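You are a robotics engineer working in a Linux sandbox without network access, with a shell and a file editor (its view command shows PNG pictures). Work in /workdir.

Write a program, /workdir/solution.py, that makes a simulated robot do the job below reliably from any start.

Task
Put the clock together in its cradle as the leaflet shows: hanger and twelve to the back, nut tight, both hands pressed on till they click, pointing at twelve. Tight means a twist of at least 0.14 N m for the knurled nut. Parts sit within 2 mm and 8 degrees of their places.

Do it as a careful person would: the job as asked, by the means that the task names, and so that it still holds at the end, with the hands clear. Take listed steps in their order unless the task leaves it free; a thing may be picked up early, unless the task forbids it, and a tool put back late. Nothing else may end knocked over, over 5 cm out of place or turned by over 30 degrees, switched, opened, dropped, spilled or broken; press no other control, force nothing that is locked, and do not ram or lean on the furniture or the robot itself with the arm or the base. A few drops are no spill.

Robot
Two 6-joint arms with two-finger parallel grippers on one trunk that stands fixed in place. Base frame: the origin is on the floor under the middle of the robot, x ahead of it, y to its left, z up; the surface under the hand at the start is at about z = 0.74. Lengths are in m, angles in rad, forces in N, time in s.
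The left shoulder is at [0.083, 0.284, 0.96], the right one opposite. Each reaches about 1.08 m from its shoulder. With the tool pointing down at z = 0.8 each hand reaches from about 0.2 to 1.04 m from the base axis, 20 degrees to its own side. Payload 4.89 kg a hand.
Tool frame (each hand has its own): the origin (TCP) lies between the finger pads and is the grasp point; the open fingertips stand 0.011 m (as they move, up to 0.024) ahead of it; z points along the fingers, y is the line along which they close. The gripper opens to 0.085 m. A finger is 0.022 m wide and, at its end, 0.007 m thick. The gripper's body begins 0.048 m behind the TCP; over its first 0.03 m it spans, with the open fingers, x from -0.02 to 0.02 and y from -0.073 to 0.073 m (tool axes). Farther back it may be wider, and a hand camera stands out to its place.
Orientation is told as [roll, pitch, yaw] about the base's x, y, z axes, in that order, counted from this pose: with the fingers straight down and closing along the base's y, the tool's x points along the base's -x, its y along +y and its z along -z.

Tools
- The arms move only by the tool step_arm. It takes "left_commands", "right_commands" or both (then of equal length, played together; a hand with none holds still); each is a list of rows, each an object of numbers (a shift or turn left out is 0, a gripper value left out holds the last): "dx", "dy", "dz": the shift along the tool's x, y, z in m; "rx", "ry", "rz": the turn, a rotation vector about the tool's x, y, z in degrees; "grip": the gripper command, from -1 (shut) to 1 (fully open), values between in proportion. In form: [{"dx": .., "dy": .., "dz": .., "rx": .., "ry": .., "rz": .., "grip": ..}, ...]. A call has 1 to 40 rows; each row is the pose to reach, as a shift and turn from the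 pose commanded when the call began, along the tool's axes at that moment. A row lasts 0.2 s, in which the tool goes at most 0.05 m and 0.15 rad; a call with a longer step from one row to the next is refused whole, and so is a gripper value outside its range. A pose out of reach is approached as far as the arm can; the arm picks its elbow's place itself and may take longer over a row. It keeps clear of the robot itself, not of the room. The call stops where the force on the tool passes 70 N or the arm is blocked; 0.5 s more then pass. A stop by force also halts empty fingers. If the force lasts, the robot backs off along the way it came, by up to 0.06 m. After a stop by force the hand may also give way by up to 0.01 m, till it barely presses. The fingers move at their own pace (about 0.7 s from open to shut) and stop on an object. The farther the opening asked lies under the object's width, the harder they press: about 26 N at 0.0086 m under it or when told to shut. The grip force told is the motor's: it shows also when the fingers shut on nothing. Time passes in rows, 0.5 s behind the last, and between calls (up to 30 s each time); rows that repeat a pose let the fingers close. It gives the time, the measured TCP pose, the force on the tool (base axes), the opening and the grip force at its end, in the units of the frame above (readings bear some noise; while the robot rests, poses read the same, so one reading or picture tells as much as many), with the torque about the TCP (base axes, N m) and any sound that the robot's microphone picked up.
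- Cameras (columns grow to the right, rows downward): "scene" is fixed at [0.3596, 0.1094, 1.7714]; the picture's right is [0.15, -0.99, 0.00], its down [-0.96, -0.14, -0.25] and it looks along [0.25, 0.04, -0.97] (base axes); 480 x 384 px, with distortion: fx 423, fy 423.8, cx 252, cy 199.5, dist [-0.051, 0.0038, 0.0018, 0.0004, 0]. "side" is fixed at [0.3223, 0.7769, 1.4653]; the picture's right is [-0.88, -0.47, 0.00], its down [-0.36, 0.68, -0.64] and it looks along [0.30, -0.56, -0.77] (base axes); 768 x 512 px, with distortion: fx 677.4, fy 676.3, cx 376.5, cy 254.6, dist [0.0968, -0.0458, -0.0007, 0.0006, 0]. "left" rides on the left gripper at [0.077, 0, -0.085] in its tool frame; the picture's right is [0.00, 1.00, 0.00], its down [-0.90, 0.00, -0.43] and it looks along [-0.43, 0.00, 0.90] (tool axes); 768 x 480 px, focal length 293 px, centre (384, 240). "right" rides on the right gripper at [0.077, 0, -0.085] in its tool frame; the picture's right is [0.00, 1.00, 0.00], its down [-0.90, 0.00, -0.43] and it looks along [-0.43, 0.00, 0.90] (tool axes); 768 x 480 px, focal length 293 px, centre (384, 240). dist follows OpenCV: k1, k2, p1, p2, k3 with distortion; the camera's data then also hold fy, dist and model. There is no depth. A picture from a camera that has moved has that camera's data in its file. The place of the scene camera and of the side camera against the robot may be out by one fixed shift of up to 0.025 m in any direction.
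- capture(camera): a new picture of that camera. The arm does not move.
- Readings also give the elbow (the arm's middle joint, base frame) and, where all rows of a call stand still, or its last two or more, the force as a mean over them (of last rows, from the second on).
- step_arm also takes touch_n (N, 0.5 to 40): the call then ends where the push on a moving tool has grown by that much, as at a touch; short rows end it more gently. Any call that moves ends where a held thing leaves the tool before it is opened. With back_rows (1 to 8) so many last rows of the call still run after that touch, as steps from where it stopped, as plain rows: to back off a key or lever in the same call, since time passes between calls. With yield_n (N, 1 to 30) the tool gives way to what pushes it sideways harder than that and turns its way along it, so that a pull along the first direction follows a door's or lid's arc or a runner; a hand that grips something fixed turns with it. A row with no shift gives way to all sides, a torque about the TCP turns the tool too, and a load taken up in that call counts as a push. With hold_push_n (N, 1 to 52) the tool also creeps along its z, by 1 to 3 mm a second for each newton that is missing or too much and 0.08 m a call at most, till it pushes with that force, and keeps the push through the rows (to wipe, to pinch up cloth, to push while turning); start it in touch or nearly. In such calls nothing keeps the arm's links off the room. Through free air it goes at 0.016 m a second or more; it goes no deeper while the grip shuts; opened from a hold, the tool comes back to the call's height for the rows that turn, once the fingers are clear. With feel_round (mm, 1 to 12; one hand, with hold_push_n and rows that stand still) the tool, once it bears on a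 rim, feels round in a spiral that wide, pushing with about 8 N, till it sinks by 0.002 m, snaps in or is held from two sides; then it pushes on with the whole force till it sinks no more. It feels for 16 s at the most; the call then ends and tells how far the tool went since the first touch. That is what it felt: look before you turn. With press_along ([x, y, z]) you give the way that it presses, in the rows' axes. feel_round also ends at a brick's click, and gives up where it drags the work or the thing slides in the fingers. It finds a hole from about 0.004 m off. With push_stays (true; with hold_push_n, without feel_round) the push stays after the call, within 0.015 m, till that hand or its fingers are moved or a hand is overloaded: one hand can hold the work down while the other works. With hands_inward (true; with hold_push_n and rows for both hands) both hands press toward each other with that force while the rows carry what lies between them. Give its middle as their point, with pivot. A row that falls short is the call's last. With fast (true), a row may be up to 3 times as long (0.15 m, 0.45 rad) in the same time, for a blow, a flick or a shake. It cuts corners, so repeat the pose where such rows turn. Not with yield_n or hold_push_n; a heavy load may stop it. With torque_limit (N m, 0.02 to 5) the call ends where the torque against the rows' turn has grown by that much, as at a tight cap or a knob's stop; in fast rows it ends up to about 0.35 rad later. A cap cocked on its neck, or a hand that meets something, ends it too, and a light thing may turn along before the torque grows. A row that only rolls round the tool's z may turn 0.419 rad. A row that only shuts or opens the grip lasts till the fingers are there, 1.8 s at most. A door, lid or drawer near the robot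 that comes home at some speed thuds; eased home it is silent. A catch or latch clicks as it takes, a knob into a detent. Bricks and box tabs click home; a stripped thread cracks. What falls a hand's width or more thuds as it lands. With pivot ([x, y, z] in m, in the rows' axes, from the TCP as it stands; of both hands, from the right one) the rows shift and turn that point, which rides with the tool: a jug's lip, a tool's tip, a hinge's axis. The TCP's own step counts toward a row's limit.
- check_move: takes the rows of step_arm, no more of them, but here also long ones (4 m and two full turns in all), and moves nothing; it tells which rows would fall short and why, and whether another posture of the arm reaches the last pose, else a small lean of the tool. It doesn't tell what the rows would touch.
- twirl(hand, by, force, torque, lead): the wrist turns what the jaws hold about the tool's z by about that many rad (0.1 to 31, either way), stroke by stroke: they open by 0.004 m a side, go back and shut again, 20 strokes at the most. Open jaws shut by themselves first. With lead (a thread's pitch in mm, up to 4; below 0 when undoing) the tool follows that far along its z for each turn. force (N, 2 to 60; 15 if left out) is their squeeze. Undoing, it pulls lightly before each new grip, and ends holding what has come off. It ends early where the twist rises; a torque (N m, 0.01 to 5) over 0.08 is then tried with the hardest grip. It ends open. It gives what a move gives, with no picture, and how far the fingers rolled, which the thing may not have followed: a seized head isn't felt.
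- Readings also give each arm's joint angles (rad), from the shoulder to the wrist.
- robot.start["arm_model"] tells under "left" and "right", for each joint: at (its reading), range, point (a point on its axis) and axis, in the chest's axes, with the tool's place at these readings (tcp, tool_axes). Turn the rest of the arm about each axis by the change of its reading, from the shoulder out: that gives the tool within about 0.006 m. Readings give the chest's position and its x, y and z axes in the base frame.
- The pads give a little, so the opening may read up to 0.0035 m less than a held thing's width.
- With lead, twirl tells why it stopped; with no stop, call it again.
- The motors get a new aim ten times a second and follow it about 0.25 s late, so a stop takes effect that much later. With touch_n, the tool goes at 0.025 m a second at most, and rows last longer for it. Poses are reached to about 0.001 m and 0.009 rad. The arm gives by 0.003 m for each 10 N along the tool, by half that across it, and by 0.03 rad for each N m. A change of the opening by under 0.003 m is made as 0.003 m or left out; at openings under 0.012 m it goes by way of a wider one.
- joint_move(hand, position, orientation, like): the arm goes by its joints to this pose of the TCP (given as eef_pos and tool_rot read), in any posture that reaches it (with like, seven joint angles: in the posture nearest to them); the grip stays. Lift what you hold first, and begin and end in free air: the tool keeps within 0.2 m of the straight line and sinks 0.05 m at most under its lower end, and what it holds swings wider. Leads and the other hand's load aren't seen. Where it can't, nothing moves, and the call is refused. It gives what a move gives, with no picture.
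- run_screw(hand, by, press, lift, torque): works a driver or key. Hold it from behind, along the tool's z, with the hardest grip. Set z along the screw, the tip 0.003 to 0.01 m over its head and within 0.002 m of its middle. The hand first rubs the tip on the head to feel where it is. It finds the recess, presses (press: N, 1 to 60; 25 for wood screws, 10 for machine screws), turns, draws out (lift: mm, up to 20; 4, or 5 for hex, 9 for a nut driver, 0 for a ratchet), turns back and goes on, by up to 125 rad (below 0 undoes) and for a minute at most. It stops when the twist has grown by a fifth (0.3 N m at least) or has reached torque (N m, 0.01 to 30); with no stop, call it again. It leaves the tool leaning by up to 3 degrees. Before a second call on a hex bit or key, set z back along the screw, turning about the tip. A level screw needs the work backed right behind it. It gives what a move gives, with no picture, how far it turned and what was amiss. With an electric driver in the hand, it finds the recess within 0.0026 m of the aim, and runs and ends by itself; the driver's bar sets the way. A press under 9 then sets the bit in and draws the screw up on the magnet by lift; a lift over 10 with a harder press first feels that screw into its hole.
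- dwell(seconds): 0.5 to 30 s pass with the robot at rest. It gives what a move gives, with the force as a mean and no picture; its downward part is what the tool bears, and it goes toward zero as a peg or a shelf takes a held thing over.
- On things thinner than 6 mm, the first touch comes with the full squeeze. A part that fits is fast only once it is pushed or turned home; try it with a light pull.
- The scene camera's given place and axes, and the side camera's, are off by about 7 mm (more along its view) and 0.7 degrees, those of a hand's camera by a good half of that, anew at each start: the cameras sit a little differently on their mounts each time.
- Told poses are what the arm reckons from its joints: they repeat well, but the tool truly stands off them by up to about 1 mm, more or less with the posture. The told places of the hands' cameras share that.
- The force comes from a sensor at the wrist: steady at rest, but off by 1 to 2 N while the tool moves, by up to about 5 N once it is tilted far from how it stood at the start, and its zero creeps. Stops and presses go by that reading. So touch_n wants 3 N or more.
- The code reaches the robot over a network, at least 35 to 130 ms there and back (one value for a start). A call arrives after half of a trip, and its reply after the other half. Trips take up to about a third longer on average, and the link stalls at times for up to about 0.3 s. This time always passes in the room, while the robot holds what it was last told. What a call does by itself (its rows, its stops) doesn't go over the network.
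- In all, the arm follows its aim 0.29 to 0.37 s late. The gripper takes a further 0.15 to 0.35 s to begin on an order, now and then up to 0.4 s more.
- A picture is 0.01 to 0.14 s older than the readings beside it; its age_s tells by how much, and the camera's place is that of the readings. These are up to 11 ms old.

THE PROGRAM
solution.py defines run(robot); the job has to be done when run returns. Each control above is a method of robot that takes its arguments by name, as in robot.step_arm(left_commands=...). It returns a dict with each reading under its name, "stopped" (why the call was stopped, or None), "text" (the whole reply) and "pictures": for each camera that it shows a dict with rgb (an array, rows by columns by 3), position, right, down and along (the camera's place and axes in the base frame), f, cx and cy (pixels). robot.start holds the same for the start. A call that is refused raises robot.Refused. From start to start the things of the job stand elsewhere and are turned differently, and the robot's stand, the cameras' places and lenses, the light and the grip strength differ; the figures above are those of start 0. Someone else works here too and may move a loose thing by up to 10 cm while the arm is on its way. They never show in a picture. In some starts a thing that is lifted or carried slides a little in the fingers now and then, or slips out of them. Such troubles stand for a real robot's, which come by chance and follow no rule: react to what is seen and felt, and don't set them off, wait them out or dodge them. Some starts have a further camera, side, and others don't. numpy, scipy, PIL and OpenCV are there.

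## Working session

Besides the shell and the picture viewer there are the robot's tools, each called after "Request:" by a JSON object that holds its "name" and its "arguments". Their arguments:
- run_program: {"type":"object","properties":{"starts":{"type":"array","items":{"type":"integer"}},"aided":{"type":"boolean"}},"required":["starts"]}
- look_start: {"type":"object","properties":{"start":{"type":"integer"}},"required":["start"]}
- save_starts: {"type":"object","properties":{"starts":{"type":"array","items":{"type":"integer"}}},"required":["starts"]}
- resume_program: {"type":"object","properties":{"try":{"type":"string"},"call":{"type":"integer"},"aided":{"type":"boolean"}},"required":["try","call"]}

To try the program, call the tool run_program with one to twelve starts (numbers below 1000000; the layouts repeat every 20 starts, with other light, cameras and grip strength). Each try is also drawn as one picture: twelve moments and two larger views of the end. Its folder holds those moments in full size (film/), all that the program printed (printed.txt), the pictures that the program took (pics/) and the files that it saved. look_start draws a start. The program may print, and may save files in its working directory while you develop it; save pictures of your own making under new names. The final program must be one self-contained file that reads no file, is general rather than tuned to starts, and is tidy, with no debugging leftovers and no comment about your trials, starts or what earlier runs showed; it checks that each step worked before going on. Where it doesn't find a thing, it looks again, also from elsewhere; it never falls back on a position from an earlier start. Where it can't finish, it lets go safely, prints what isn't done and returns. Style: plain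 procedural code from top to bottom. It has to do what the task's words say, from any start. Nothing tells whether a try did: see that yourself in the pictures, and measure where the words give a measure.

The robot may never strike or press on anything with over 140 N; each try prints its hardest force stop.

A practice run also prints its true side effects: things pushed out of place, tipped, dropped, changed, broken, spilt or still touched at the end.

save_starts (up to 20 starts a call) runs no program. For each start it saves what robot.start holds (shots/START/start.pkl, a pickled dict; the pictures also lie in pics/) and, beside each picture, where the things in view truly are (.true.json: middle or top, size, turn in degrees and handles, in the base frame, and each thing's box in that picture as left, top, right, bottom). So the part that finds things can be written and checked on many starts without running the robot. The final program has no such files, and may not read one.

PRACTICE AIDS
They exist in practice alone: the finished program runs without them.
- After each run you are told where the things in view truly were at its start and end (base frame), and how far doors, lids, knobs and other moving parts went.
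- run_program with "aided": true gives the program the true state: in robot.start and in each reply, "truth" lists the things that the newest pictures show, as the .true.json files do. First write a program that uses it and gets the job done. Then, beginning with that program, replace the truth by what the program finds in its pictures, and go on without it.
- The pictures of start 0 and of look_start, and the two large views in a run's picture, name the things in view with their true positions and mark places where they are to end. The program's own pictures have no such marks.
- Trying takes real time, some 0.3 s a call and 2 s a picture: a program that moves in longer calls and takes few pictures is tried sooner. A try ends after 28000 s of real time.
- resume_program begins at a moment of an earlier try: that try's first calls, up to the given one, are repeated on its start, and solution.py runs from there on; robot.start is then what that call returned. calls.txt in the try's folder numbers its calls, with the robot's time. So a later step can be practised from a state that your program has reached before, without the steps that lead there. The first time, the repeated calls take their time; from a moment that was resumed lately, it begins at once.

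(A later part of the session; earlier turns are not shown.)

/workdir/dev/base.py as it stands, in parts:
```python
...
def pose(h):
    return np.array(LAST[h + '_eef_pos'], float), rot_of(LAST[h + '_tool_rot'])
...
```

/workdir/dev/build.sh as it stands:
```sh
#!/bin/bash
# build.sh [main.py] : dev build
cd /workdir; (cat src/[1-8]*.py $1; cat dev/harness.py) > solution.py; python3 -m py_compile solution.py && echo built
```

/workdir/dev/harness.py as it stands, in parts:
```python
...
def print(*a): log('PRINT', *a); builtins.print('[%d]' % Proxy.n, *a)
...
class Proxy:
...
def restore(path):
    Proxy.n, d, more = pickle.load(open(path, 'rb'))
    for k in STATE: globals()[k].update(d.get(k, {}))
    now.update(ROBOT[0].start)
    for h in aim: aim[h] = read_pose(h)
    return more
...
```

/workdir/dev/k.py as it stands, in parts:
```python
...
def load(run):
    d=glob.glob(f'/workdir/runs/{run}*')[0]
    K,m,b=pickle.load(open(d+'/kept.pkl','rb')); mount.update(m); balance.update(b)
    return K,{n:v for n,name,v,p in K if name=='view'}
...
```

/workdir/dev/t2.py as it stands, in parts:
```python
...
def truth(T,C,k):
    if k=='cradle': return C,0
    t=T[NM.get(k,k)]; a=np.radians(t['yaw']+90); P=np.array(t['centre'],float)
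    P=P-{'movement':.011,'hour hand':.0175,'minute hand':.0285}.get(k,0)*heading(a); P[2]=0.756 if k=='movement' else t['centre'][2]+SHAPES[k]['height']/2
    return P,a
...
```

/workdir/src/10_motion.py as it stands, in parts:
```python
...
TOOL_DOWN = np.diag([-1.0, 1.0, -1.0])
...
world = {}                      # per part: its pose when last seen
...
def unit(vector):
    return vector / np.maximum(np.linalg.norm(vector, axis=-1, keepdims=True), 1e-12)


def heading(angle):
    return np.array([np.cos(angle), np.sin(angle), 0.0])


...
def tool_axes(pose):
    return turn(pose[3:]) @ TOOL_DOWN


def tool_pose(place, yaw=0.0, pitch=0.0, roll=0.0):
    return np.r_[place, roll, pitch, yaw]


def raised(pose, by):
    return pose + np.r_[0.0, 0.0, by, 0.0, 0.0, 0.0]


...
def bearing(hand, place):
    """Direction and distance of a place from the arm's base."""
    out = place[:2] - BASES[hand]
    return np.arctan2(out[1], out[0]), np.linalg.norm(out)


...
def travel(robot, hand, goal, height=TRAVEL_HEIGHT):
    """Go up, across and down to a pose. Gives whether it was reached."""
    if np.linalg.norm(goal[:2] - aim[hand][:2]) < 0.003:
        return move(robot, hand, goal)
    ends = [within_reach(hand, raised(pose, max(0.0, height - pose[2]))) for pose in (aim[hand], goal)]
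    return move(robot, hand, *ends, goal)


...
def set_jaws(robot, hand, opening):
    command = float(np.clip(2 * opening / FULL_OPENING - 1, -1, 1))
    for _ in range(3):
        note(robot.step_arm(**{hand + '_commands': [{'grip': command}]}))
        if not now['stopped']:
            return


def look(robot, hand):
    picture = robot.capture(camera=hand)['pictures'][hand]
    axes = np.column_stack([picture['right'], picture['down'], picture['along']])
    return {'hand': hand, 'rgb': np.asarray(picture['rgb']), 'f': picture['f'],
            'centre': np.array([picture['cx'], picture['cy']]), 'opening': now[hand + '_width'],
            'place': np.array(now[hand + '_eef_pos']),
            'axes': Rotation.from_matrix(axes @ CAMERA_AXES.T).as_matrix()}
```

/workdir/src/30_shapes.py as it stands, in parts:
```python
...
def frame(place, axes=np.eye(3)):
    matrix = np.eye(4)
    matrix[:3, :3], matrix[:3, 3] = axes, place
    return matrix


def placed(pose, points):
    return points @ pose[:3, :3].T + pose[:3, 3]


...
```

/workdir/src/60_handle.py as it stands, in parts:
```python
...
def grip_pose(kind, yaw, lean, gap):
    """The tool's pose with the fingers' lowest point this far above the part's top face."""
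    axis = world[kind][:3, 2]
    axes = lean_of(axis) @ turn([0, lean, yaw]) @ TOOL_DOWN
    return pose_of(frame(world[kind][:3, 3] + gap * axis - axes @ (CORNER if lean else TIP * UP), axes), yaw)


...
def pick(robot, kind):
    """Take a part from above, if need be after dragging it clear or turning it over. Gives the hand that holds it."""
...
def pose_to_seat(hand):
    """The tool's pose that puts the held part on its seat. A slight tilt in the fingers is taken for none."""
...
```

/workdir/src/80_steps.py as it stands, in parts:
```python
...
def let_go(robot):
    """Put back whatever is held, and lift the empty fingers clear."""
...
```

```bash
cd /workdir; sed -n '/INJECT hour/,$p' runs/044_start61/log.txt | grep -v -E "on seat" | cut -c1-175 | head -44; grep -h "leant" runs/044*/trace.txt | cut -c1-200 | head -8
```

```text
[494] INJECT hour hand at [ -55.2 -189.5    0.3] lies [ -51.2 -253.8  -52.9] 0
[494] PRINT With the hour hand: the right arm stopped: injected drop.
[504]       truth hour hand [ 584. -134.  751.] yaw -23.000 tilt 0 z [0.748, 0.754]
[511]       truth hour hand [ 584. -134.  751.] yaw -23.000 tilt 0 z [0.748, 0.754]
[515] locate hour hand [ 567.4 -126.6  754.2] yaw -23.6 tilt 0.0
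[519] locate hour hand [ 567.4 -126.8  754.2] yaw -23.1 tilt 0.0
[523] low look [ 567.4 -126.7  754. ] yaw -23.2 tilt 0.0 0.671 yaw -8.779 lean 0.000
[523]       truth hour hand [ 584. -134.  751.] yaw -23.000 tilt 0 z [0.748, 0.754]
[525] at depth [ 0.2  0.2  0.3 -4.  -2.   1.2] 0.641
[525]       truth hour hand [ 585. -134.  751.] yaw -23.000 tilt 0 z [0.748, 0.754]
[527] side 0.751 0.724
[528] in hand hour hand [ 1.9  0.1 18.9] was [ 0.2 -0.2 18.9] [ 565.4 -126.5  778.2] yaw -24.3 tilt 1.6 support 0.757 0.783 slide 1.292
[528]       truth hour hand in hand [ 582. -134.  776.] yaw -24.000 tilt 2 z [0.772, 0.78]
[530] miss right [1.3 0.1 1.5 4.  2.  0.3]
[532] in hand hour hand [ 1.6  0.1 18.9] was [ 1.9  0.1 18.9] [635.1 119.7 865.2] yaw -0.9 tilt 0.8 support 0.711 0.700 slide 0.254
[532]       truth hour hand in hand [653. 120. 861.] yaw 1.000 tilt 7 z [0.854, 0.869]
[533] miss right [ 0.3  1.1  4.7  2.  -2.  -0.3]
[534] miss right [ 0.1  0.9  3.8  5.  -7.  -0.3]
[534] PRINT With the hour hand: a pose is out of the right arm's reach.
[536] miss right [ -1.8  -3.   -6.1 -11.4   5.4  -1.2]
[549]       truth hour hand [ 584. -133.  747.] yaw -23.000 tilt 7 z [0.74, 0.755]
[556]       truth hour hand [ 584. -133.  747.] yaw -23.000 tilt 7 z [0.74, 0.755]
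[560] locate hour hand [ 567.1 -125.6  748.6] yaw -23.1 tilt 7.9
[564] low look [ 567.  -125.6  747.7] yaw -23.2 tilt 9.6 0.775 yaw -8.780 lean 0.000
[564]       truth hour hand [ 584. -133.  747.] yaw -23.000 tilt 7 z [0.74, 0.755]
[566] at depth [ 0.2 -0.   8.2  8.9  4.8  1.7] 0.780
[566]       truth hour hand [ 584. -133.  747.] yaw -23.000 tilt 7 z [0.74, 0.755]
[571] locate hour hand [ 566.7 -125.6  748.4] yaw -23.1 tilt 8.1
[575] low look [ 566.9 -125.4  747.8] yaw -23.1 tilt 8.6 0.733 yaw -37.400 lean 0.000
[575]       truth hour hand [ 584. -133.  747.] yaw -23.000 tilt 7 z [0.74, 0.755]
[577] at depth [-0.7  0.4  7.   0.1  4.6 -0.2] 0.747
[577]       truth hour hand [ 584. -133.  747.] yaw -23.000 tilt 7 z [0.74, 0.755]
[582] locate hour hand [ 566.8 -125.5  748.7] yaw -23.0 tilt 7.8
[582] drag [0.9 0.4 0. ] -73.184 0.020
[593] locate hour hand [ 601.1 -117.5  748.8] yaw -20.8 tilt 7.6
[597] low look [ 601.1 -117.5  747.8] yaw -20.9 tilt 9.3 0.752 yaw -6.525 lean 0.000
[597]       truth hour hand [ 618. -124.  747.] yaw -21.000 tilt 7 z [0.74, 0.755]
[599] at depth [-0.3  0.1  8.2 17.   3.7 -0.7] 0.763
[599]       truth hour hand [ 618. -124.  747.] yaw -21.000 tilt 7 z [0.74, 0.755]
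[604] locate hour hand [ 601.  -117.5  748.4] yaw -20.9 tilt 7.3
[608] low look [ 600.9 -117.5  747.9] yaw -20.7 tilt 9.0 0.742 yaw -35.184 lean 0.000
[608]       truth hour hand [ 618. -124.  747.] yaw -21.000 tilt 7 z [0.74, 0.755]
[610] at depth [-0.3  0.6  7.2  4.7 10.2  0.5] 0.770
[610]       truth hour hand [ 618. -124.  747.] yaw -21.000 tilt 7 z [0.74, 0.755]
195 step_arm r t330 p[607.7 102.7 789.9] r[ 34.3  56.  -76.1] F[-0.3  2.6  2.1] w0.0 g34 {'touch_n': 4.0} | the right forearm leant on something, up to 74 N hardest press of base, trunk or arm so far:
353 step_arm r t599 p[581.9 -60.2 784.7] r[  -0.3   60.4 -177.6] F[-0.9  1.   0.8] w0.0 g19 {'touch_n': 4.0} | the right forearm leant on something, up to 73 N hardest press of base, trunk or arm so f
368 step_arm r t633 p[581.6 -59.2 771.8] r[   0.3   60.1 -176.7] F[-1.2  1.2  1.4] w0.0 g19  | the right forearm leant on something, up to 8 N hardest press of base, trunk or arm so far: 72 N stops so
369 step_arm r t635 p[582.5 -59.3 785.6] r[   0.    60.5 -177. ] F[-1.   0.9  0.4] w0.0 g19 {'touch_n': 4.0} | the right forearm leant on something, up to 71 N hardest press of base, trunk or arm so f
385 step_arm r t671 p[581.3 -59.7 785.6] r[  -0.1   60.5 -177. ] F[-1.3  1.1  1. ] w0.0 g19 {'touch_n': 4.0} | the right forearm leant on something, up to 71 N hardest press of base, trunk or arm so f
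401 step_arm r t707 p[581.3 -59.6 785.3] r[  -0.1   60.5 -176.9] F[-0.9  0.8  0.6] w0.0 g19 {'touch_n': 4.0} | the right forearm leant on something, up to 71 N hardest press of base, trunk or arm so f
415 step_arm r t739 p[521.8 -61.8 772.1] r[   0.3   60.4 -176.8] F[-0.1  1.1  1.9] w0.0 g19  | the right forearm leant on something, up to 21 N hardest press of base, trunk or arm so far: 72 N stops s
416 step_arm r t741 p[550.5 -60.7 784.1] r[   0.4   60.3 -176.8] F[0.5 1.2 1.4] w0.0 g20  | the right forearm leant on something, up to 58 N hardest press of base, trunk or arm so far: 72 N stops so f
```

```bash
cd /workdir; python3 dev/k.py 044_start61 f 519 523 528 532 560 564
```

```text
(no output)
```

View /workdir/v/a.png

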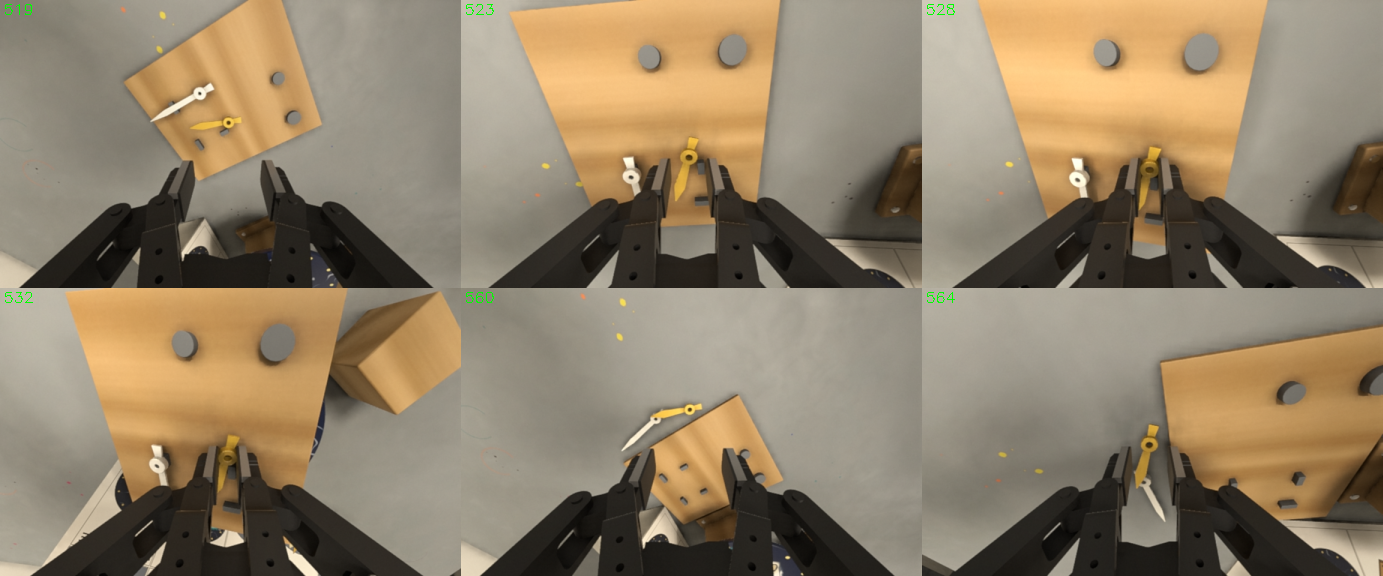

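```bash
cd /workdir; sed -n '/^52[4-9] /p' runs/044_start61/trace.txt | cut -c1-110; echo; for s in 61 64 65 66; do grep -E "low look.*lean 1.05" runs/044_start$s/log.txt | sed -E 's/^\[([0-9]+)\].*/\1/' | while read n; do echo "$s: $(grep -E "^\[$n\]  +truth" runs/044_start$s/log.txt | cut -c13-70)"; awk -v n=$n '$1>n && $1<=n+11' runs/044_start$s/trace.txt | sed -E 's/step_arm r t[0-9]+ p\[ *[-0-9.]+ +[-0-9.]+ +([0-9.]+) *\] r\[.*\] (F\[.*\] w[0-9.]+ g[0-9]+).*(left the tool)?/z\1 \2/' | sed -E 's/F\[.* ([-0-9.]+) *\]/Fz\1/' | cut -c1-34 | tr '\n' '|'; echo; done; done
```

```text
524 step_arm r t1051 p[ 567.6 -126.5  772.4] r[-0.2 -0.1 -8.7] F[-0.7 -0.9  0.3] w27.2 g0 {'touch_n': 4.0} | 
526 step_arm r t1052 p[ 567.6 -126.4  772.9] r[-0.2 -0.1 -8.7] F[-0.6 -0.7  1.7] w14.1 g26  | 
527 step_arm r t1054 p[ 567.2 -126.8  797.1] r[-0.1 -0.1 -8.7] F[-1.1 -1.  -2. ] w14.1 g27  | 
529 step_arm r t1056 p[567.3 -70.1 800.2] r[-0.1  0.  -8.7] F[-0.7 -1.3 -1.7] w14.1 g27  | 

61: truth brass washer [518.   6. 741.] yaw -39.000 tilt 0 z [
375 z761.1 Fz0.9 w33.9 g0|377 z761.5 Fz1.8 w20.3 g4|378 z786. Fz-0.6 w20.3 g4|380 z880.6 Fz0.4 w20.3 g4|382 z874.1 Fz0.6 w20.3 g3|383 z856.4 Fz0.7 w20.3 g3|384 z856.5 Fz0.6 w33.9 g0|385 z878.9 Fz0.3 w33.9 g0|
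64: truth brass washer [ 591. -221.  749.] yaw 13.000 tilt 0 z
307 z769.1 Fz-0.6 w33.6 g0|309 z770. Fz0.5 w20.4 g25|310 z794.2 Fz-1.2 w20.4 g25|312 z799.9 Fz-1. w20.4 g24|313 z881.2 Fz-0.1 w19.6 g0|314 z881.2 Fz-0.6 w19.6 g0|315 step_arm l t527 p[ 400.1  660.|316 z919.9 Fz-0.3 w19.6 g0|317 z919.8 Fz-0.5 w50.4 g0|
65: truth rubber washer [ 714. -224.  749.] yaw -72.000 tilt 0
205 z839.8 Fz-3.2 w31.7 g0|207 z840.8 Fz-2.8 w31.7 g0|208 z861.3 Fz-2.1 w31.7 g0|209 z884.5 Fz-0.4 w31.7 g0|211 z884.4 Fz-0.2 w31.7 g0|213 z884.4 Fz-0.6 w0.0 g20|214 z919.6 Fz-2.4 w0.0 g19|215 z780.9 Fz-2.1 w0.0 g19|
65: truth brass washer [ 690. -220.  749.] yaw -42.000 tilt 0 
347 z775.6 Fz-0.7 w33.9 g0|349 z805.2 Fz-2.7 w34.6 g0|350 z885.5 Fz0.4 w34.6 g0|352 z884.7 Fz0.4 w34.6 g0|354 z884.7 Fz0. w27.2 g0|355 z919.7 Fz-2.4 w27.2 g0|356 z784.9 Fz-2.4 w27.2 g0|
65: truth brass washer [ 690. -220.  749.] yaw -42.000 tilt 0 
358 z768.7 Fz-1.3 w27.2 g0|360 z769.1 Fz-1.1 w20.5 g23|361 z793.7 Fz-3.1 w20.5 g24|363 z799.6 Fz-3.1 w20.5 g24|364 z862.4 Fz-3.1 w20.5 g23|366 z863.9 Fz-3.2 w19.5 g0|367 z864.1 Fz-2.9 w19.5 g0|368 step_arm l t631 p[ 399.2  659.|
65: truth brass washer [ 690. -194.  749.] yaw -63.000 tilt 0 
385 z768.7 Fz-2.2 w33.6 g0|387 z768.9 Fz0.4 w20.5 g24|388 z793.3 Fz-2.4 w20.5 g24|390 z880.3 Fz-2.1 w29.1 g0|391 z880.1 Fz-2.1 w18.9 g0|392 step_arm l t671 p[ 399.3  659.|393 z920. Fz-2.5 w18.9 g0|394 z920. Fz-2.3 w49.6 g0|395 z896.5 Fz-0.6 w49.6 g0|
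66: truth rubber washer [ 567. -170.  741.] yaw 6.000 tilt 0 z
173 z760.7 Fz-0.9 w38.7 g0|175 z761.5 Fz0.8 w24.8 g2|176 z785.9 Fz-2.8 w24.8 g2|178 z800.1 Fz-2.8 w24.8 g2|179 z881.4 Fz-2.4 w24.8 g3|181 z875.3 Fz-1.9 w24.8 g3|182 z857.2 Fz-1.3 w25.7 g4|183 z857.2 Fz-1.2 w39.1 g0|
66: truth brass washer [ 568. -171.  741.] yaw 32.000 tilt 0 z
290 z761. Fz-2. w34.4 g0|292 z761.5 Fz0.2 w20.5 g2|293 z785.5 Fz-3.1 w20.5 g2|295 z799.7 Fz-1.8 w20.5 g2|296 z882.2 Fz-2.4 w20.5 g2|298 z875.3 Fz-2. w20.5 g2|299 z858.6 Fz-1.9 w20.5 g2|300 z858.6 Fz-2.1 w34.1 g0|
```

```bash
cd /workdir; short() { sed -E 's/step_arm r t[0-9]+ p\[ *[-0-9.]+ +[-0-9.]+ +([0-9.]+) *\] r\[.*\] (F\[.*\] w[0-9.]+ g[0-9]+).*(left the tool)?/z\1 \2/' | sed -E 's/F\[.* ([-0-9.]+) *\]/Fz\1/' | cut -c1-30 | tr '\n' '|'; echo; }; awk '$1>=156 && $1<=165' runs/044_start61/trace.txt | short; awk '$1>=208 && $1<=216' runs/044_start61/trace.txt | short;  grep -E "^\[(15[0-9]|16[0-9]|20[5-9]|21[0-9])\]" runs/044_start61/log.txt | cut -c1-150 | head -24; echo; grep -E "^\[(16[0-9]|17[0-9]|20[0-9])\]" runs/044_start65/log.txt | cut -c1-150 | head -24; awk '$1>=167 && $1<=174' runs/044_start65/trace.txt | short
```

```text
156 z795.1 Fz0. w39.7 g0|158 z773.4 Fz-0.2 w39.7 g0|160 z773.5 Fz0.1 w24.8 g1|161 z798.1 Fz-1.1 w24.8 g0|162 z798. Fz-0.9 w24.8 g1|163 z818.2 Fz-0.8 w24.8 g1|164 z772.4 Fz1.8 w24.8 g0|165 z771.4 Fz-0.3 w38.7 g0|
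208 z795.8 Fz-0.2 w39.7 g0|210 z773. Fz-0.3 w39.7 g0|212 z773.1 Fz-0.1 w24.8 g1|213 z798. Fz-0.6 w24.8 g0|214 z797.9 Fz-0.9 w24.8 g1|215 z818.1 Fz-0.9 w24.8 g1|216 z772.6 Fz-0.2 w25.3 g1|
[153] locate rubber washer [492.5 -85.5 755.9] yaw -3.8 tilt 0.0
[157] low look [492.4 -85.4 756.2] yaw -3.8 tilt 0.0 0.938 yaw 40.000 lean 0.000
[157]       truth rubber washer [492. -85. 756.] yaw -5.000 tilt 0 z [0.755, 0.757]
[159] at depth [-0.2 -0.3  0.1 -0.  -2.  -2.1] 0.898
[159]       truth rubber washer [492. -85. 756.] yaw -5.000 tilt 0 z [0.755, 0.757]
[161] PRINT With the rubber washer: the rubber washer has slipped out.
[205] locate rubber washer [492.6 -85.4 756.4] yaw 0.0 tilt 0.0
[209] low look [492.6 -85.3 756.4] yaw 0.0 tilt 0.0 0.937 yaw 40.000 lean 0.000
[209]       truth rubber washer [492. -85. 756.] yaw -4.000 tilt 0 z [0.755, 0.757]
[211] at depth [ 0.1  0.3 -0.5  2.  -2.  -2.1] 0.868
[211]       truth rubber washer [492. -85. 756.] yaw -4.000 tilt 0 z [0.755, 0.757]
[213] PRINT With the rubber washer: the rubber washer has slipped out.

[163] locate rubber washer [ 724.4 -230.5  753.2] yaw 0.2 tilt 20.8
[168] low look [ 724.4 -230.5  753.5] yaw -0.1 tilt 18.8 0.913 yaw -44.010 lean 0.000
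[168]       truth rubber washer [ 725. -231.  753.] yaw -23.000 tilt 19 z [0.747, 0.76]
[170] at depth [-0.4  0.9  2.1 -3.5  0.3 -0.1] 0.931
[170]       truth rubber washer [ 725. -231.  753.] yaw -23.000 tilt 19 z [0.747, 0.76]
[172] PRINT With the rubber washer: the rubber washer has slipped out.
[200] locate rubber washer [ 713.9 -223.   749. ] yaw 0.0 tilt 0.0
[202] miss right [  -0.8   -0.8   39.7    9.  -136.  -110.6]
[204] low look [ 714.1 -223.1  748.6] yaw 0.0 tilt 0.0 0.954 yaw -6.155 lean 1.050
[204]       truth rubber washer [ 714. -224.  749.] yaw -72.000 tilt 0 z [0.748, 0.75]
[206] at depth [ -4.5  -1.2  73.2   7.  -65.  -47.6] 0.919
[206]       truth rubber washer [ 714. -224.  749.] yaw -72.000 tilt 0 z [0.748, 0.75]
[207] miss right [-48.7   7.5 -32.2   2.   -4.    0. ]
[208] miss right [  8.5  -3.6 -23.7   9.  975.  845. ]
167 z789.9 Fz1.3 w38.7 g0|169 z771.8 Fz1.2 w38.7 g0|171 z773.4 Fz3.5 w24.3 g1|172 z797. Fz-0.1 w24.0 g0|173 z796.9 Fz-0.1 w24.0 g0|174 step_arm l t284 p[ 400.3  |
```

```bash
cd /workdir; cat > dev/t22.py <<'E'
from k import *
st=pickle.load(open('/workdir/shots/0/start.pkl','rb'))
M=st['arm_model']['right']; 
if __name__=='__main__':
    print(M.keys() if isinstance(M,dict) else type(M)); print(M)
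E
python3 dev/t22.py | cut -c1-1800; grep -h -E "w2[345]\.[0-9] g" runs/04[12]*/trace.txt | awk '$1<170' | sed -E 's/.*(w[0-9.]+ g[0-9]+).*/\1/' | sort | uniq -c | sort -k2 | tr '\n' ';'
```

```text
dict_keys(['at', 'range', 'point', 'axis', 'slides', 'tcp', 'tool_axes'])
{'at': [0.13195, 0.08639, 0.0, 1.71112, 1.79751, 1.5708, 0.1323], 'range': [[-2.96706, 2.96706], [-1.65806, 1.95477], [0.0, 0.0], [0.03491, 2.86234], [-1.15192, 4.76475], [-2.96706, 2.96706], [-3.05433, 3.05433]], 'point': [[0.06, -0.42, 0.0], [0.0418, -0.2832, 0.0], [0.0418, -0.2832, 0.0], [0.0954, -0.4082, 0.4234], [0.4741, -0.358, 0.3353], [0.4574, -0.2321, 0.3353], [0.5565, -0.2189, 0.2353]], 'axis': [[0.0, 0.0, 1.0], [-0.1316, 0.9913, 0.0], [0.0, 0.0, 0.0], [-0.1316, 0.9913, 0.0], [0.1316, -0.9913, 0.0], [-0.9913, -0.1316, -0.0001], [0.0001, 0.0, -1.0]], 'slides': [False, False, False, False, False, False, False], 'tcp': [0.5565, -0.2189, 0.0933], 'tool_axes': [[-1.0, 0.0003, -0.0001], [0.0003, 1.0, 0.0], [0.0001, 0.0, -1.0]]}
      5 w23.5 g0;      5 w23.7 g0;      6 w23.9 g0;      8 w24.0 g0;     13 w24.1 g0;     13 w24.4 g0;      7 w24.5 g0;      1 w24.8 g0;     12 w24.8 g1;      7 w24.8 g2;      7 w24.8 g3;      5 w24.9 g1;      5 w24.9 g2;      1 w25.1 g1;      3 w25.1 g2;      1 w25.1 g3;      1 w25.2 g0;      7 w25.2 g1;     10 w25.2 g2;      6 w25.2 g3;      1 w25.3 g3;      4 w25.5 g3;      1 w25.5 g4;      1 w25.5 g5;      3 w25.6 g2;      4 w25.6 g3;      6 w25.6 g4;      5 w25.7 g2;      1 w25.7 g3;      2 w25.7 g4;
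```

```bash
cd /workdir; cat > dev/t23.py <<'E'
from k import *
from t22 import M
P=np.array(M['point'])+[0,0,.96]; A=np.array(M['axis']); q0=np.array(M['at']); rg=np.array(M['range']); J=[0,1,3,4,5,6]
T0=frame(np.array(M['tcp'])+[0,0,.96],TOOL_DOWN)
def fk(q):
    T=np.eye(4); pts=[]
    for j,a in zip(J,q):
        pts.append(placed(T,P[j])); R=Rotation.from_rotvec(unit(A[j])*(a-q0[j])).as_matrix(); T=T@frame(P[j]-R@P[j],R)
    return T@T0,np.array(pts)
def ik(pose,q):
    G=frame(pose[:3],tool_axes(pose))
    def r(x): T=fk(x)[0]; return np.r_[T[:3,3]-G[:3,3],0.2*Rotation.from_matrix(T[:3,:3]@G[:3,:3].T).as_rotvec()]
    s=least_squares(r,np.clip(q,rg[J,0]+1e-4,rg[J,1]-1e-4),bounds=(rg[J,0],rg[J,1]),max_nfev=30); return s.x,np.linalg.norm(s.fun)
if __name__=='__main__':
  for place in ([.5,-.2,.741],[.72,-.22,.741],[.62,.11,.741]):
    world['x']=frame(np.array(place)); ah,dist=bearing('right',np.array(place)); print(place,'dist %.2f'%dist)
    for lean in (0.6,1.05):
        o=[]
        for rel in np.arange(-2.8,2.9,0.4):
            g=grip_pose('x',ah+rel,lean,0); q=q0[J]; s=tool_pose(np.r_[place[:2],.9],ah)
            for p in np.linspace(s,g,5): q,e=ik(p,q)
            w=g[:3]-.242*tool_axes(g)[:,2]
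            o.append('%.1f:%s%d/%.2f'%(rel,'X' if e>1e-3 else '',fk(q)[1][3,2]*1000-740,bearing('right',w)[1]))
        print(' ',lean,' '.join(o))
E
python3 dev/t23.py
```

```text
[0.5, -0.2, 0.741] dist 0.49
  0.6 -2.8:185/0.36 -2.4:209/0.40 -2.0:237/0.45 -1.6:258/0.51 -1.2:272/0.56 -0.8:279/0.60 -0.4:282/0.62 -0.0:281/0.63 0.4:277/0.62 0.8:267/0.60 1.2:250/0.56 1.6:225/0.51 2.0:198/0.45 2.4:178/0.40 2.8:X170/0.36
  1.05 -2.8:79/0.29 -2.4:140/0.36 -2.0:193/0.45 -1.6:215/0.53 -1.2:224/0.61 -0.8:228/0.67 -0.4:229/0.70 -0.0:229/0.72 0.4:227/0.70 0.8:221/0.67 1.2:207/0.61 1.6:168/0.53 2.0:102/0.45 2.4:65/0.36 2.8:X56/0.29
[0.72, -0.22, 0.741] dist 0.69
  0.6 -2.8:179/0.56 -2.4:198/0.59 -2.0:224/0.64 -1.6:250/0.70 -1.2:267/0.75 -0.8:277/0.79 -0.4:282/0.82 -0.0:282/0.83 0.4:277/0.82 0.8:267/0.79 1.2:250/0.75 1.6:225/0.70 2.0:198/0.64 2.4:179/0.59 2.8:170/0.56
  1.05 -2.8:65/0.48 -2.4:97/0.55 -2.0:162/0.63 -1.6:205/0.72 -1.2:221/0.80 -0.8:227/0.86 -0.4:X237/0.90 -0.0:X242/0.91 0.4:X233/0.90 0.8:221/0.86 1.2:204/0.80 1.6:160/0.72 2.0:95/0.63 2.4:65/0.55 2.8:56/0.48
[0.62, 0.11, 0.741] dist 0.77
  0.6 -2.8:177/0.64 -2.4:195/0.67 -2.0:221/0.72 -1.6:247/0.78 -1.2:266/0.83 -0.8:277/0.87 -0.4:282/0.90 -0.0:X282/0.91 0.4:278/0.90 0.8:267/0.87 1.2:250/0.83 1.6:224/0.78 2.0:198/0.72 2.4:179/0.67 2.8:170/0.64
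  1.05 -2.8:63/0.56 -2.4:89/0.62 -2.0:152/0.71 -1.6:201/0.80 -1.2:219/0.88 -0.8:X239/0.94 -0.4:X258/0.98 -0.0:X264/1.00 0.4:X251/0.98 0.8:X228/0.94 1.2:204/0.88 1.6:157/0.80 2.0:94/0.71 2.4:64/0.62 2.8:56/0.56
```

```bash
cd /workdir; grep "checkpoint" runs/042_start35/log.txt | cut -c1-60; cat > dev/r2.py <<'E'
import os
def main(robot):
    restore('/workdir/runs/042_start35/cp_movement.pkl')
    rng = np.random.default_rng(int.from_bytes(os.urandom(4), 'little'))
    for i in range(8):
        try:
            hand = pick(robot, 'movement')
            over = raised(pose_to_seat(hand), 0.03)
            d = rng.uniform(0.0, 0.085); a = rng.uniform(-2.2, -0.9) if rng.random() < .7 else rng.uniform(-3.1, 3.1)
            over[:2] += d * heading(a)[:2]; over[5] += rng.uniform(-1, 1) * d * 6
            travel(robot, hand, over, over[2])
            set_jaws(robot, hand, 0.02); robot.dwell(seconds=2); look(robot, hand)
            t = Proxy.truth.get('movement')
            builtins.print('d %.0f a %.0f ->' % (d * 1000, np.degrees(a)), t and ((np.array(t['centre']) - world['cradle'][:3, 3]) * 1000, t['yaw'], 'tilt', t['tilt']))
            let_go(robot)
            if t and t['tilt'] > 45: break
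        except Trouble as e:
            builtins.print('trouble', e); let_go(robot)
            if 'found' in str(e): break
E
dev/build.sh dev/r2.py; rm -rf runs/044*/pics
```

```text
[65] ==== checkpoint movement robot t 103.900 real 122.321
[98] ==== checkpoint rubber washer robot t 161.700 real 169.
[129] ==== checkpoint dial robot t 211.700 real 216.584
[181] ==== checkpoint brass washer robot t 308.000 real 304.
[212] ==== checkpoint nut robot t 359.400 real 346.110
[256] ==== checkpoint hour hand robot t 607.000 real 797.207
[288] ==== checkpoint minute hand robot t 660.900 real 855.7
built
```

Request:
{"name": "resume_program", "arguments": {"try": "042_start35", "call": 65, "aided": true}}

```text
start 35: the program ran to its end; ended at 153 s after 27 calls; force stops 0; side effects: none; picture: runs/045_start35/film.png
truly, at the start (base frame, m): clock movement middle [0.743, 0.03, 0.763], turned -95.0 degrees; rubber washer middle [0.557, -0.087, 0.756], turned -101.0 degrees; poured clock face middle [0.606, 0.312, 0.818], turned -41.0 degrees; brass washer middle [0.547, -0.141, 0.756], turned -101.0 degrees; knurled nut middle [0.622, -0.355, 0.744], turned 87.0 degrees; hour hand middle [0.659, -0.133, 0.758], turned -101.0 degrees; minute hand middle [0.658, -0.194, 0.758], turned -101.0 degrees; dial rest middle [0.606, 0.312, 0.777], turned -69.0 degrees; clock parts board middle [0.613, -0.154, 0.747], turned -101.0 degrees
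truly, at the end (base frame, m): clock movement middle [0.649, -0.051, 0.756], turned 0.0 degrees; rubber washer middle [0.557, -0.087, 0.756], turned -101.0 degrees; poured clock face middle [0.606, 0.312, 0.818], turned -41.0 degrees; brass washer middle [0.547, -0.141, 0.756], turned -101.0 degrees; knurled nut middle [0.622, -0.355, 0.744], turned 87.0 degrees; hour hand middle [0.659, -0.133, 0.758], turned -101.0 degrees; minute hand middle [0.658, -0.194, 0.758], turned -101.0 degrees; leaflet middle [0.922, 0.004, 0.873], turned -91.0 degrees; clock parts board middle [0.613, -0.154, 0.747], turned -101.0 degrees; dial rest middle [0.606, 0.312, 0.777], turned -69.0 degrees
d 67 a -90 -> (array([ -36. , -171.1,  -48. ]), 0.0, 'tilt', 131)
```

Request:
{"name": "resume_program", "arguments": {"try": "042_start35", "call": 65, "aided": true}}

```text
start 35: the program ran to its end; ended at 280 s after 96 calls; force stops 0; side effects: none; picture: runs/046_start35/film.png
truly, at the start (base frame, m): clock movement middle [0.743, 0.03, 0.763], turned -95.0 degrees; rubber washer middle [0.557, -0.087, 0.756], turned -101.0 degrees; poured clock face middle [0.606, 0.312, 0.818], turned -41.0 degrees; brass washer middle [0.547, -0.141, 0.756], turned -101.0 degrees; knurled nut middle [0.622, -0.355, 0.744], turned 87.0 degrees; hour hand middle [0.659, -0.133, 0.758], turned -101.0 degrees; minute hand middle [0.658, -0.194, 0.758], turned -101.0 degrees; dial rest middle [0.606, 0.312, 0.777], turned -69.0 degrees; clock parts board middle [0.613, -0.154, 0.747], turned -101.0 degrees
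truly, at the end (base frame, m): clock movement middle [0.704, 0.107, 0.831], turned -89.0 degrees; rubber washer middle [0.557, -0.087, 0.756], turned -101.0 degrees; poured clock face middle [0.606, 0.312, 0.818], turned -41.0 degrees; brass washer middle [0.547, -0.141, 0.756], turned -101.0 degrees; hour hand middle [0.659, -0.133, 0.758], turned -101.0 degrees; minute hand middle [0.658, -0.194, 0.758], turned -101.0 degrees; dial rest middle [0.606, 0.312, 0.777], turned -69.0 degrees; leaflet middle [0.922, 0.004, 0.873], turned -91.0 degrees; clock parts board middle [0.613, -0.154, 0.747], turned -101.0 degrees
d 23 a -77 -> (array([ 17.8, -12.9,  27.1]), -89.0, 'tilt', 9)
trouble the right arm stopped: stopped in row 3 (right hand): the held thing left the tool; the commanded pose is now the measured one
trouble the cradle was not found
```

Request:
{"name": "resume_program", "arguments": {"try": "042_start35", "call": 65, "aided": true}}

```text
start 35: the program ran to its end; ended at 152 s after 26 calls; force stops 0; side effects: none; picture: runs/047_start35/film.png
truly, at the start (base frame, m): clock movement middle [0.743, 0.03, 0.763], turned -95.0 degrees; rubber washer middle [0.557, -0.087, 0.756], turned -101.0 degrees; poured clock face middle [0.606, 0.312, 0.818], turned -41.0 degrees; brass washer middle [0.547, -0.141, 0.756], turned -101.0 degrees; knurled nut middle [0.622, -0.355, 0.744], turned 87.0 degrees; hour hand middle [0.659, -0.133, 0.758], turned -101.0 degrees; minute hand middle [0.658, -0.194, 0.758], turned -101.0 degrees; dial rest middle [0.606, 0.312, 0.777], turned -69.0 degrees; clock parts board middle [0.613, -0.154, 0.747], turned -101.0 degrees
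truly, at the end (base frame, m): clock movement middle [0.641, -0.013, 0.764], turned 59.0 degrees; rubber washer middle [0.557, -0.087, 0.756], turned -101.0 degrees; poured clock face middle [0.606, 0.312, 0.818], turned -41.0 degrees; brass washer middle [0.547, -0.141, 0.756], turned -101.0 degrees; hour hand middle [0.659, -0.133, 0.758], turned -101.0 degrees; minute hand middle [0.658, -0.194, 0.758], turned -101.0 degrees; leaflet middle [0.922, 0.004, 0.873], turned -91.0 degrees; dial rest middle [0.606, 0.312, 0.777], turned -69.0 degrees; clock parts board middle [0.613, -0.154, 0.747], turned -101.0 degrees
d 30 a -98 -> (array([ -44.1, -132.9,  -40. ]), 59.0, 'tilt', 131)
```

Request:
{"name": "resume_program", "arguments": {"try": "042_start35", "call": 65, "aided": true}}

```text
start 35: the program ran to its end; ended at 151 s after 26 calls; force stops 0; side effects: none; picture: runs/048_start35/film.png
truly, at the start (base frame, m): clock movement middle [0.743, 0.03, 0.763], turned -95.0 degrees; rubber washer middle [0.557, -0.087, 0.756], turned -101.0 degrees; poured clock face middle [0.606, 0.312, 0.818], turned -41.0 degrees; brass washer middle [0.547, -0.141, 0.756], turned -101.0 degrees; knurled nut middle [0.622, -0.355, 0.744], turned 87.0 degrees; hour hand middle [0.659, -0.133, 0.758], turned -101.0 degrees; minute hand middle [0.658, -0.194, 0.758], turned -101.0 degrees; dial rest middle [0.606, 0.312, 0.777], turned -69.0 degrees; clock parts board middle [0.613, -0.154, 0.747], turned -101.0 degrees
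truly, at the end (base frame, m): clock movement middle [0.747, -0.055, 0.764], turned 85.0 degrees; rubber washer middle [0.557, -0.087, 0.756], turned -101.0 degrees; poured clock face middle [0.606, 0.312, 0.818], turned -41.0 degrees; brass washer middle [0.547, -0.141, 0.756], turned -101.0 degrees; knurled nut middle [0.622, -0.355, 0.744], turned 87.0 degrees; hour hand middle [0.659, -0.133, 0.758], turned -101.0 degrees; minute hand middle [0.658, -0.194, 0.758], turned -101.0 degrees; leaflet middle [0.922, 0.004, 0.873], turned -91.0 degrees; dial rest middle [0.606, 0.312, 0.777], turned -69.0 degrees; clock parts board middle [0.613, -0.154, 0.747], turned -101.0 degrees
d 53 a -42 -> (array([  62. , -174.9,  -40.2]), 85.0, 'tilt', 131)
```

Request:
{"name": "resume_program", "arguments": {"try": "042_start35", "call": 65, "aided": true}}

```text
start 35: the program ran to its end; ended at 312 s after 114 calls; force stops 0; side effects: none; picture: runs/049_start35/film.png
truly, at the start (base frame, m): clock movement middle [0.743, 0.03, 0.763], turned -95.0 degrees; rubber washer middle [0.557, -0.087, 0.756], turned -101.0 degrees; poured clock face middle [0.606, 0.312, 0.818], turned -41.0 degrees; brass washer middle [0.547, -0.141, 0.756], turned -101.0 degrees; knurled nut middle [0.622, -0.355, 0.744], turned 87.0 degrees; hour hand middle [0.659, -0.133, 0.758], turned -101.0 degrees; minute hand middle [0.658, -0.194, 0.758], turned -101.0 degrees; dial rest middle [0.606, 0.312, 0.777], turned -69.0 degrees; clock parts board middle [0.613, -0.154, 0.747], turned -101.0 degrees
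truly, at the end (base frame, m): clock movement middle [0.673, 0.107, 0.831], turned -104.0 degrees; rubber washer middle [0.557, -0.087, 0.756], turned -101.0 degrees; poured clock face middle [0.606, 0.312, 0.818], turned -41.0 degrees; brass washer middle [0.547, -0.141, 0.756], turned -101.0 degrees; hour hand middle [0.659, -0.133, 0.758], turned -101.0 degrees; minute hand middle [0.658, -0.194, 0.758], turned -101.0 degrees; leaflet middle [0.922, 0.004, 0.873], turned -91.0 degrees; dial rest middle [0.606, 0.312, 0.777], turned -69.0 degrees; clock parts board middle [0.613, -0.154, 0.747], turned -101.0 degrees
d 36 a -141 -> (array([-12. , -12.9,  26.9]), -104.0, 'tilt', 13)
trouble the cradle was not found
```

```bash
cd /workdir; cut -c1-170 runs/046_start35/log.txt | sed -n '8,34p'; python3 dev/k.py 045_start35 f 92 ; grep -c . runs/045_start35/log.txt; tail -3 runs/045_start35/trace.txt | cut -c1-100
```

```text
[97] locate movement [693.8 106.6 818.5] yaw -178.7 tilt 5.9
[101] locate cradle None
[121] locate cradle None
[125] locate cradle None
[129] locate cradle None
[132] miss right [ 0.5  0.4 -1.8  2.  -2.   0. ]
[147] miss right [ 1.5  0.6  1.   2.  -2.   4. ]
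[151] locate cradle None
[155] locate cradle None
[159] locate cradle None
[161] end, real 190.951
8
90 step_arm r t150 p[685.2  53.6 875.4] r[  0.    0.1 118.4] F[-0.1  0.1 -0.1] w0.0 g22  | 
91 step_arm l t152 p[ 399.7  660.  1059.2] r[ 0.  -0.1 -0.3] F[0.2 0.1 0.9] w85.1 g0  | 
92 step_arm r t153 p[685.1  53.6 920.1] r[  0.    0.1 118.4] F[ 0.   0.2 -0.6] w0.0 g22  | Traceback (most recent call last):
  File "/workdir/dev/k.py", line 31, in <module>
    im=V[n]['rgb'][:,:,::-1].copy(); im=cv2.resize(im,None,fx=.6,fy=.6,interpolation=cv2.INTER_AREA) if mode=='f' else im; cv2.putText(im,str(n),(3,14),0,.5,(0,255,0)); ims.append(im)
       ~^^^
KeyError: 92
```

```bash
cd /workdir; cut -c1-170 runs/046_start35/log.txt | sed -n '1,8p'; sed -n '14,28p' runs/046_start35/trace.txt | cut -c1-130
```

```text
[72] locate movement [732.1  30.9 755.5] yaw -5.1 tilt 0.0
[76] locate cradle [685.2 119.9 803.9] yaw -0.1 tilt 0.0
[80] low look [731.8  31.1 756.1] yaw -5.5 tilt 0.0 0.749 yaw 95.000 lean 0.000
[80]       truth movement [743.  30. 763.] yaw -5.000 tilt 0 z [0.74, 0.786]
[82] at depth [ 0.2 -0.1 -0.1 -2.  -0.  -2.1] 0.776
[82]       truth movement [743.  30. 763.] yaw -5.000 tilt 0 z [0.74, 0.786]
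[91]     91 step_arm r t151 p[690.4  97.8 919.1] r[ 0.2  0.1 93.1] F[-0.3  0.1 -0.2] w0.0 g22  | stopped in row 3 (right hand): the held thing left the tool; the commande
[97] locate movement [693.8 106.6 818.5] yaw -178.7 tilt 5.9
85 step_arm r t143 p[690.5  97.8 875.4] r[ 0.2  0.1 93.1] F[ 0.3 -0.2 -0.5] w7.7 g29  | 
86 step_arm r t145 p[690.5  97.9 875.4] r[ 0.2  0.1 93.1] F[ 0.1 -0.1 -0.2] w20.3 g0  | 
87 dwell r t147 p[690.5  97.9 875.3] r[ 0.2  0.1 93.1] F[-0.1  0.  -0.3] w20.3 g0 {'seconds': 2} | 
89 step_arm r t149 p[690.4  98.  877.2] r[ 0.2  0.  93.1] F[-0.2  0.   3.1] w0.0 g21  | 
90 step_arm l t150 p[ 399.3  660.5 1058.7] r[ 0.1 -0.3 -0.3] F[-0.3  0.3  0.8] w85.1 g0  | 
91 step_arm r t151 p[690.4  97.8 919.1] r[ 0.2  0.1 93.1] F[-0.3  0.1 -0.2] w0.0 g22  | stopped in row 3 (right hand): the held th
92 step_arm l t152 p[ 399.4  660.5 1058.7] r[ 0.1 -0.3 -0.4] F[-0.2  0.3  0.9] w85.1 g0  | 
93 step_arm r t154 p[690.5  98.  920. ] r[ 0.2  0.1 93.1] F[-0.1  0.  -0.2] w0.0 g22  | 
94 step_arm r t156 p[690.5  97.9 884.7] r[ 0.1 -0.1 57.1] F[-0.4  0.4 -0.2] w0.0 g22  | 
96 step_arm r t160 p[690.6  97.8 884.5] r[  0.   -0.1 -57.1] F[-0.4  0.1  0. ] w0.0 g22  | 
98 step_arm r t162 p[685.2 119.7 914.2] r[  0.   -0.1 -57. ] F[-0.3  0.  -0.1] w0.0 g22  | 
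100 step_arm r t166 p[685.  119.7 914.1] r[ 0.1 -0.2 57. ] F[-0.4  0.3 -0.3] w0.0 g22  | 
102 step_arm r t172 p[ 510.3 -249.4 1050.3] r[ 0.   0.2 22.9] F[ 0.   0.5 -0.2] w0.0 g22  | 
104 step_arm r t175 p[ 510.5 -499.7 1050.8] r[-0.1  0.2 22.9] F[-0.2  0.3 -0.1] w0.0 g21  | 
106 step_arm r t177 p[ 670.6 -499.6 1050. ] r[-0.2 -0.2 22.9] F[-0.4  0.3 -0.2] w0.0 g21  | 
```

```bash
cd /workdir; python3 - <<'E'
import json,glob,numpy as np
C=json.load(open('dev/cradles.json'))
for s in range(20):
    for f in glob.glob(f'shots/{s}/**/*.true.json',recursive=True):
        t=json.load(open(f)); t=t if isinstance(t,list) else t.get('things',t)
        l=[x for x in t if x['name']=='leaflet']
        if l:
            l=l[0]; c=C[str(s)] if isinstance(C,dict) else C[s]
            print(s,np.round((np.array(l['centre'][:2])-np.array(c[:2]))*1000),l['yaw'],l.get('size'),l.get('tilt'), end=' | '); break
print(); print(l)
E
python3 dev/k.py 045_start35 F 76 75
```

```text
0 [221. 123.] -100.0 [0.42, 0.193, 0.265] 0 | 1 [214.  69.] -103.0 [0.42, 0.193, 0.265] 0 | 4 [280.  -4.] -83.0 [0.42, 0.193, 0.265] 0 | 6 [219.  39.] -84.0 [0.42, 0.193, 0.265] 0 | 8 [271.  22.] -74.0 [0.42, 0.193, 0.265] 0 | 9 [229.  98.] -80.0 [0.42, 0.193, 0.265] 0 | 12 [231. -82.] -93.0 [0.42, 0.193, 0.265] 0 | 15 [ 235. -110.] -91.0 [0.42, 0.193, 0.265] 0 | 16 [233. 113.] -93.0 [0.42, 0.193, 0.265] 0 | 17 [275.  72.] -87.0 [0.42, 0.193, 0.265] 0 | 18 [182.  47.] -110.0 [0.42, 0.193, 0.265] 0 | 
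[]Traceback (most recent call last):
  File "/workdir/dev/k.py", line 31, in <module>
    im=V[n]['rgb'][:,:,::-1].copy(); im=cv2.resize(im,None,fx=.6,fy=.6,interpolation=cv2.INTER_AREA) if mode=='f' else im; cv2.putText(im,str(n),(3,14),0,.5,(0,255,0)); ims.append(im)
       ~^^^
KeyError: 76
```

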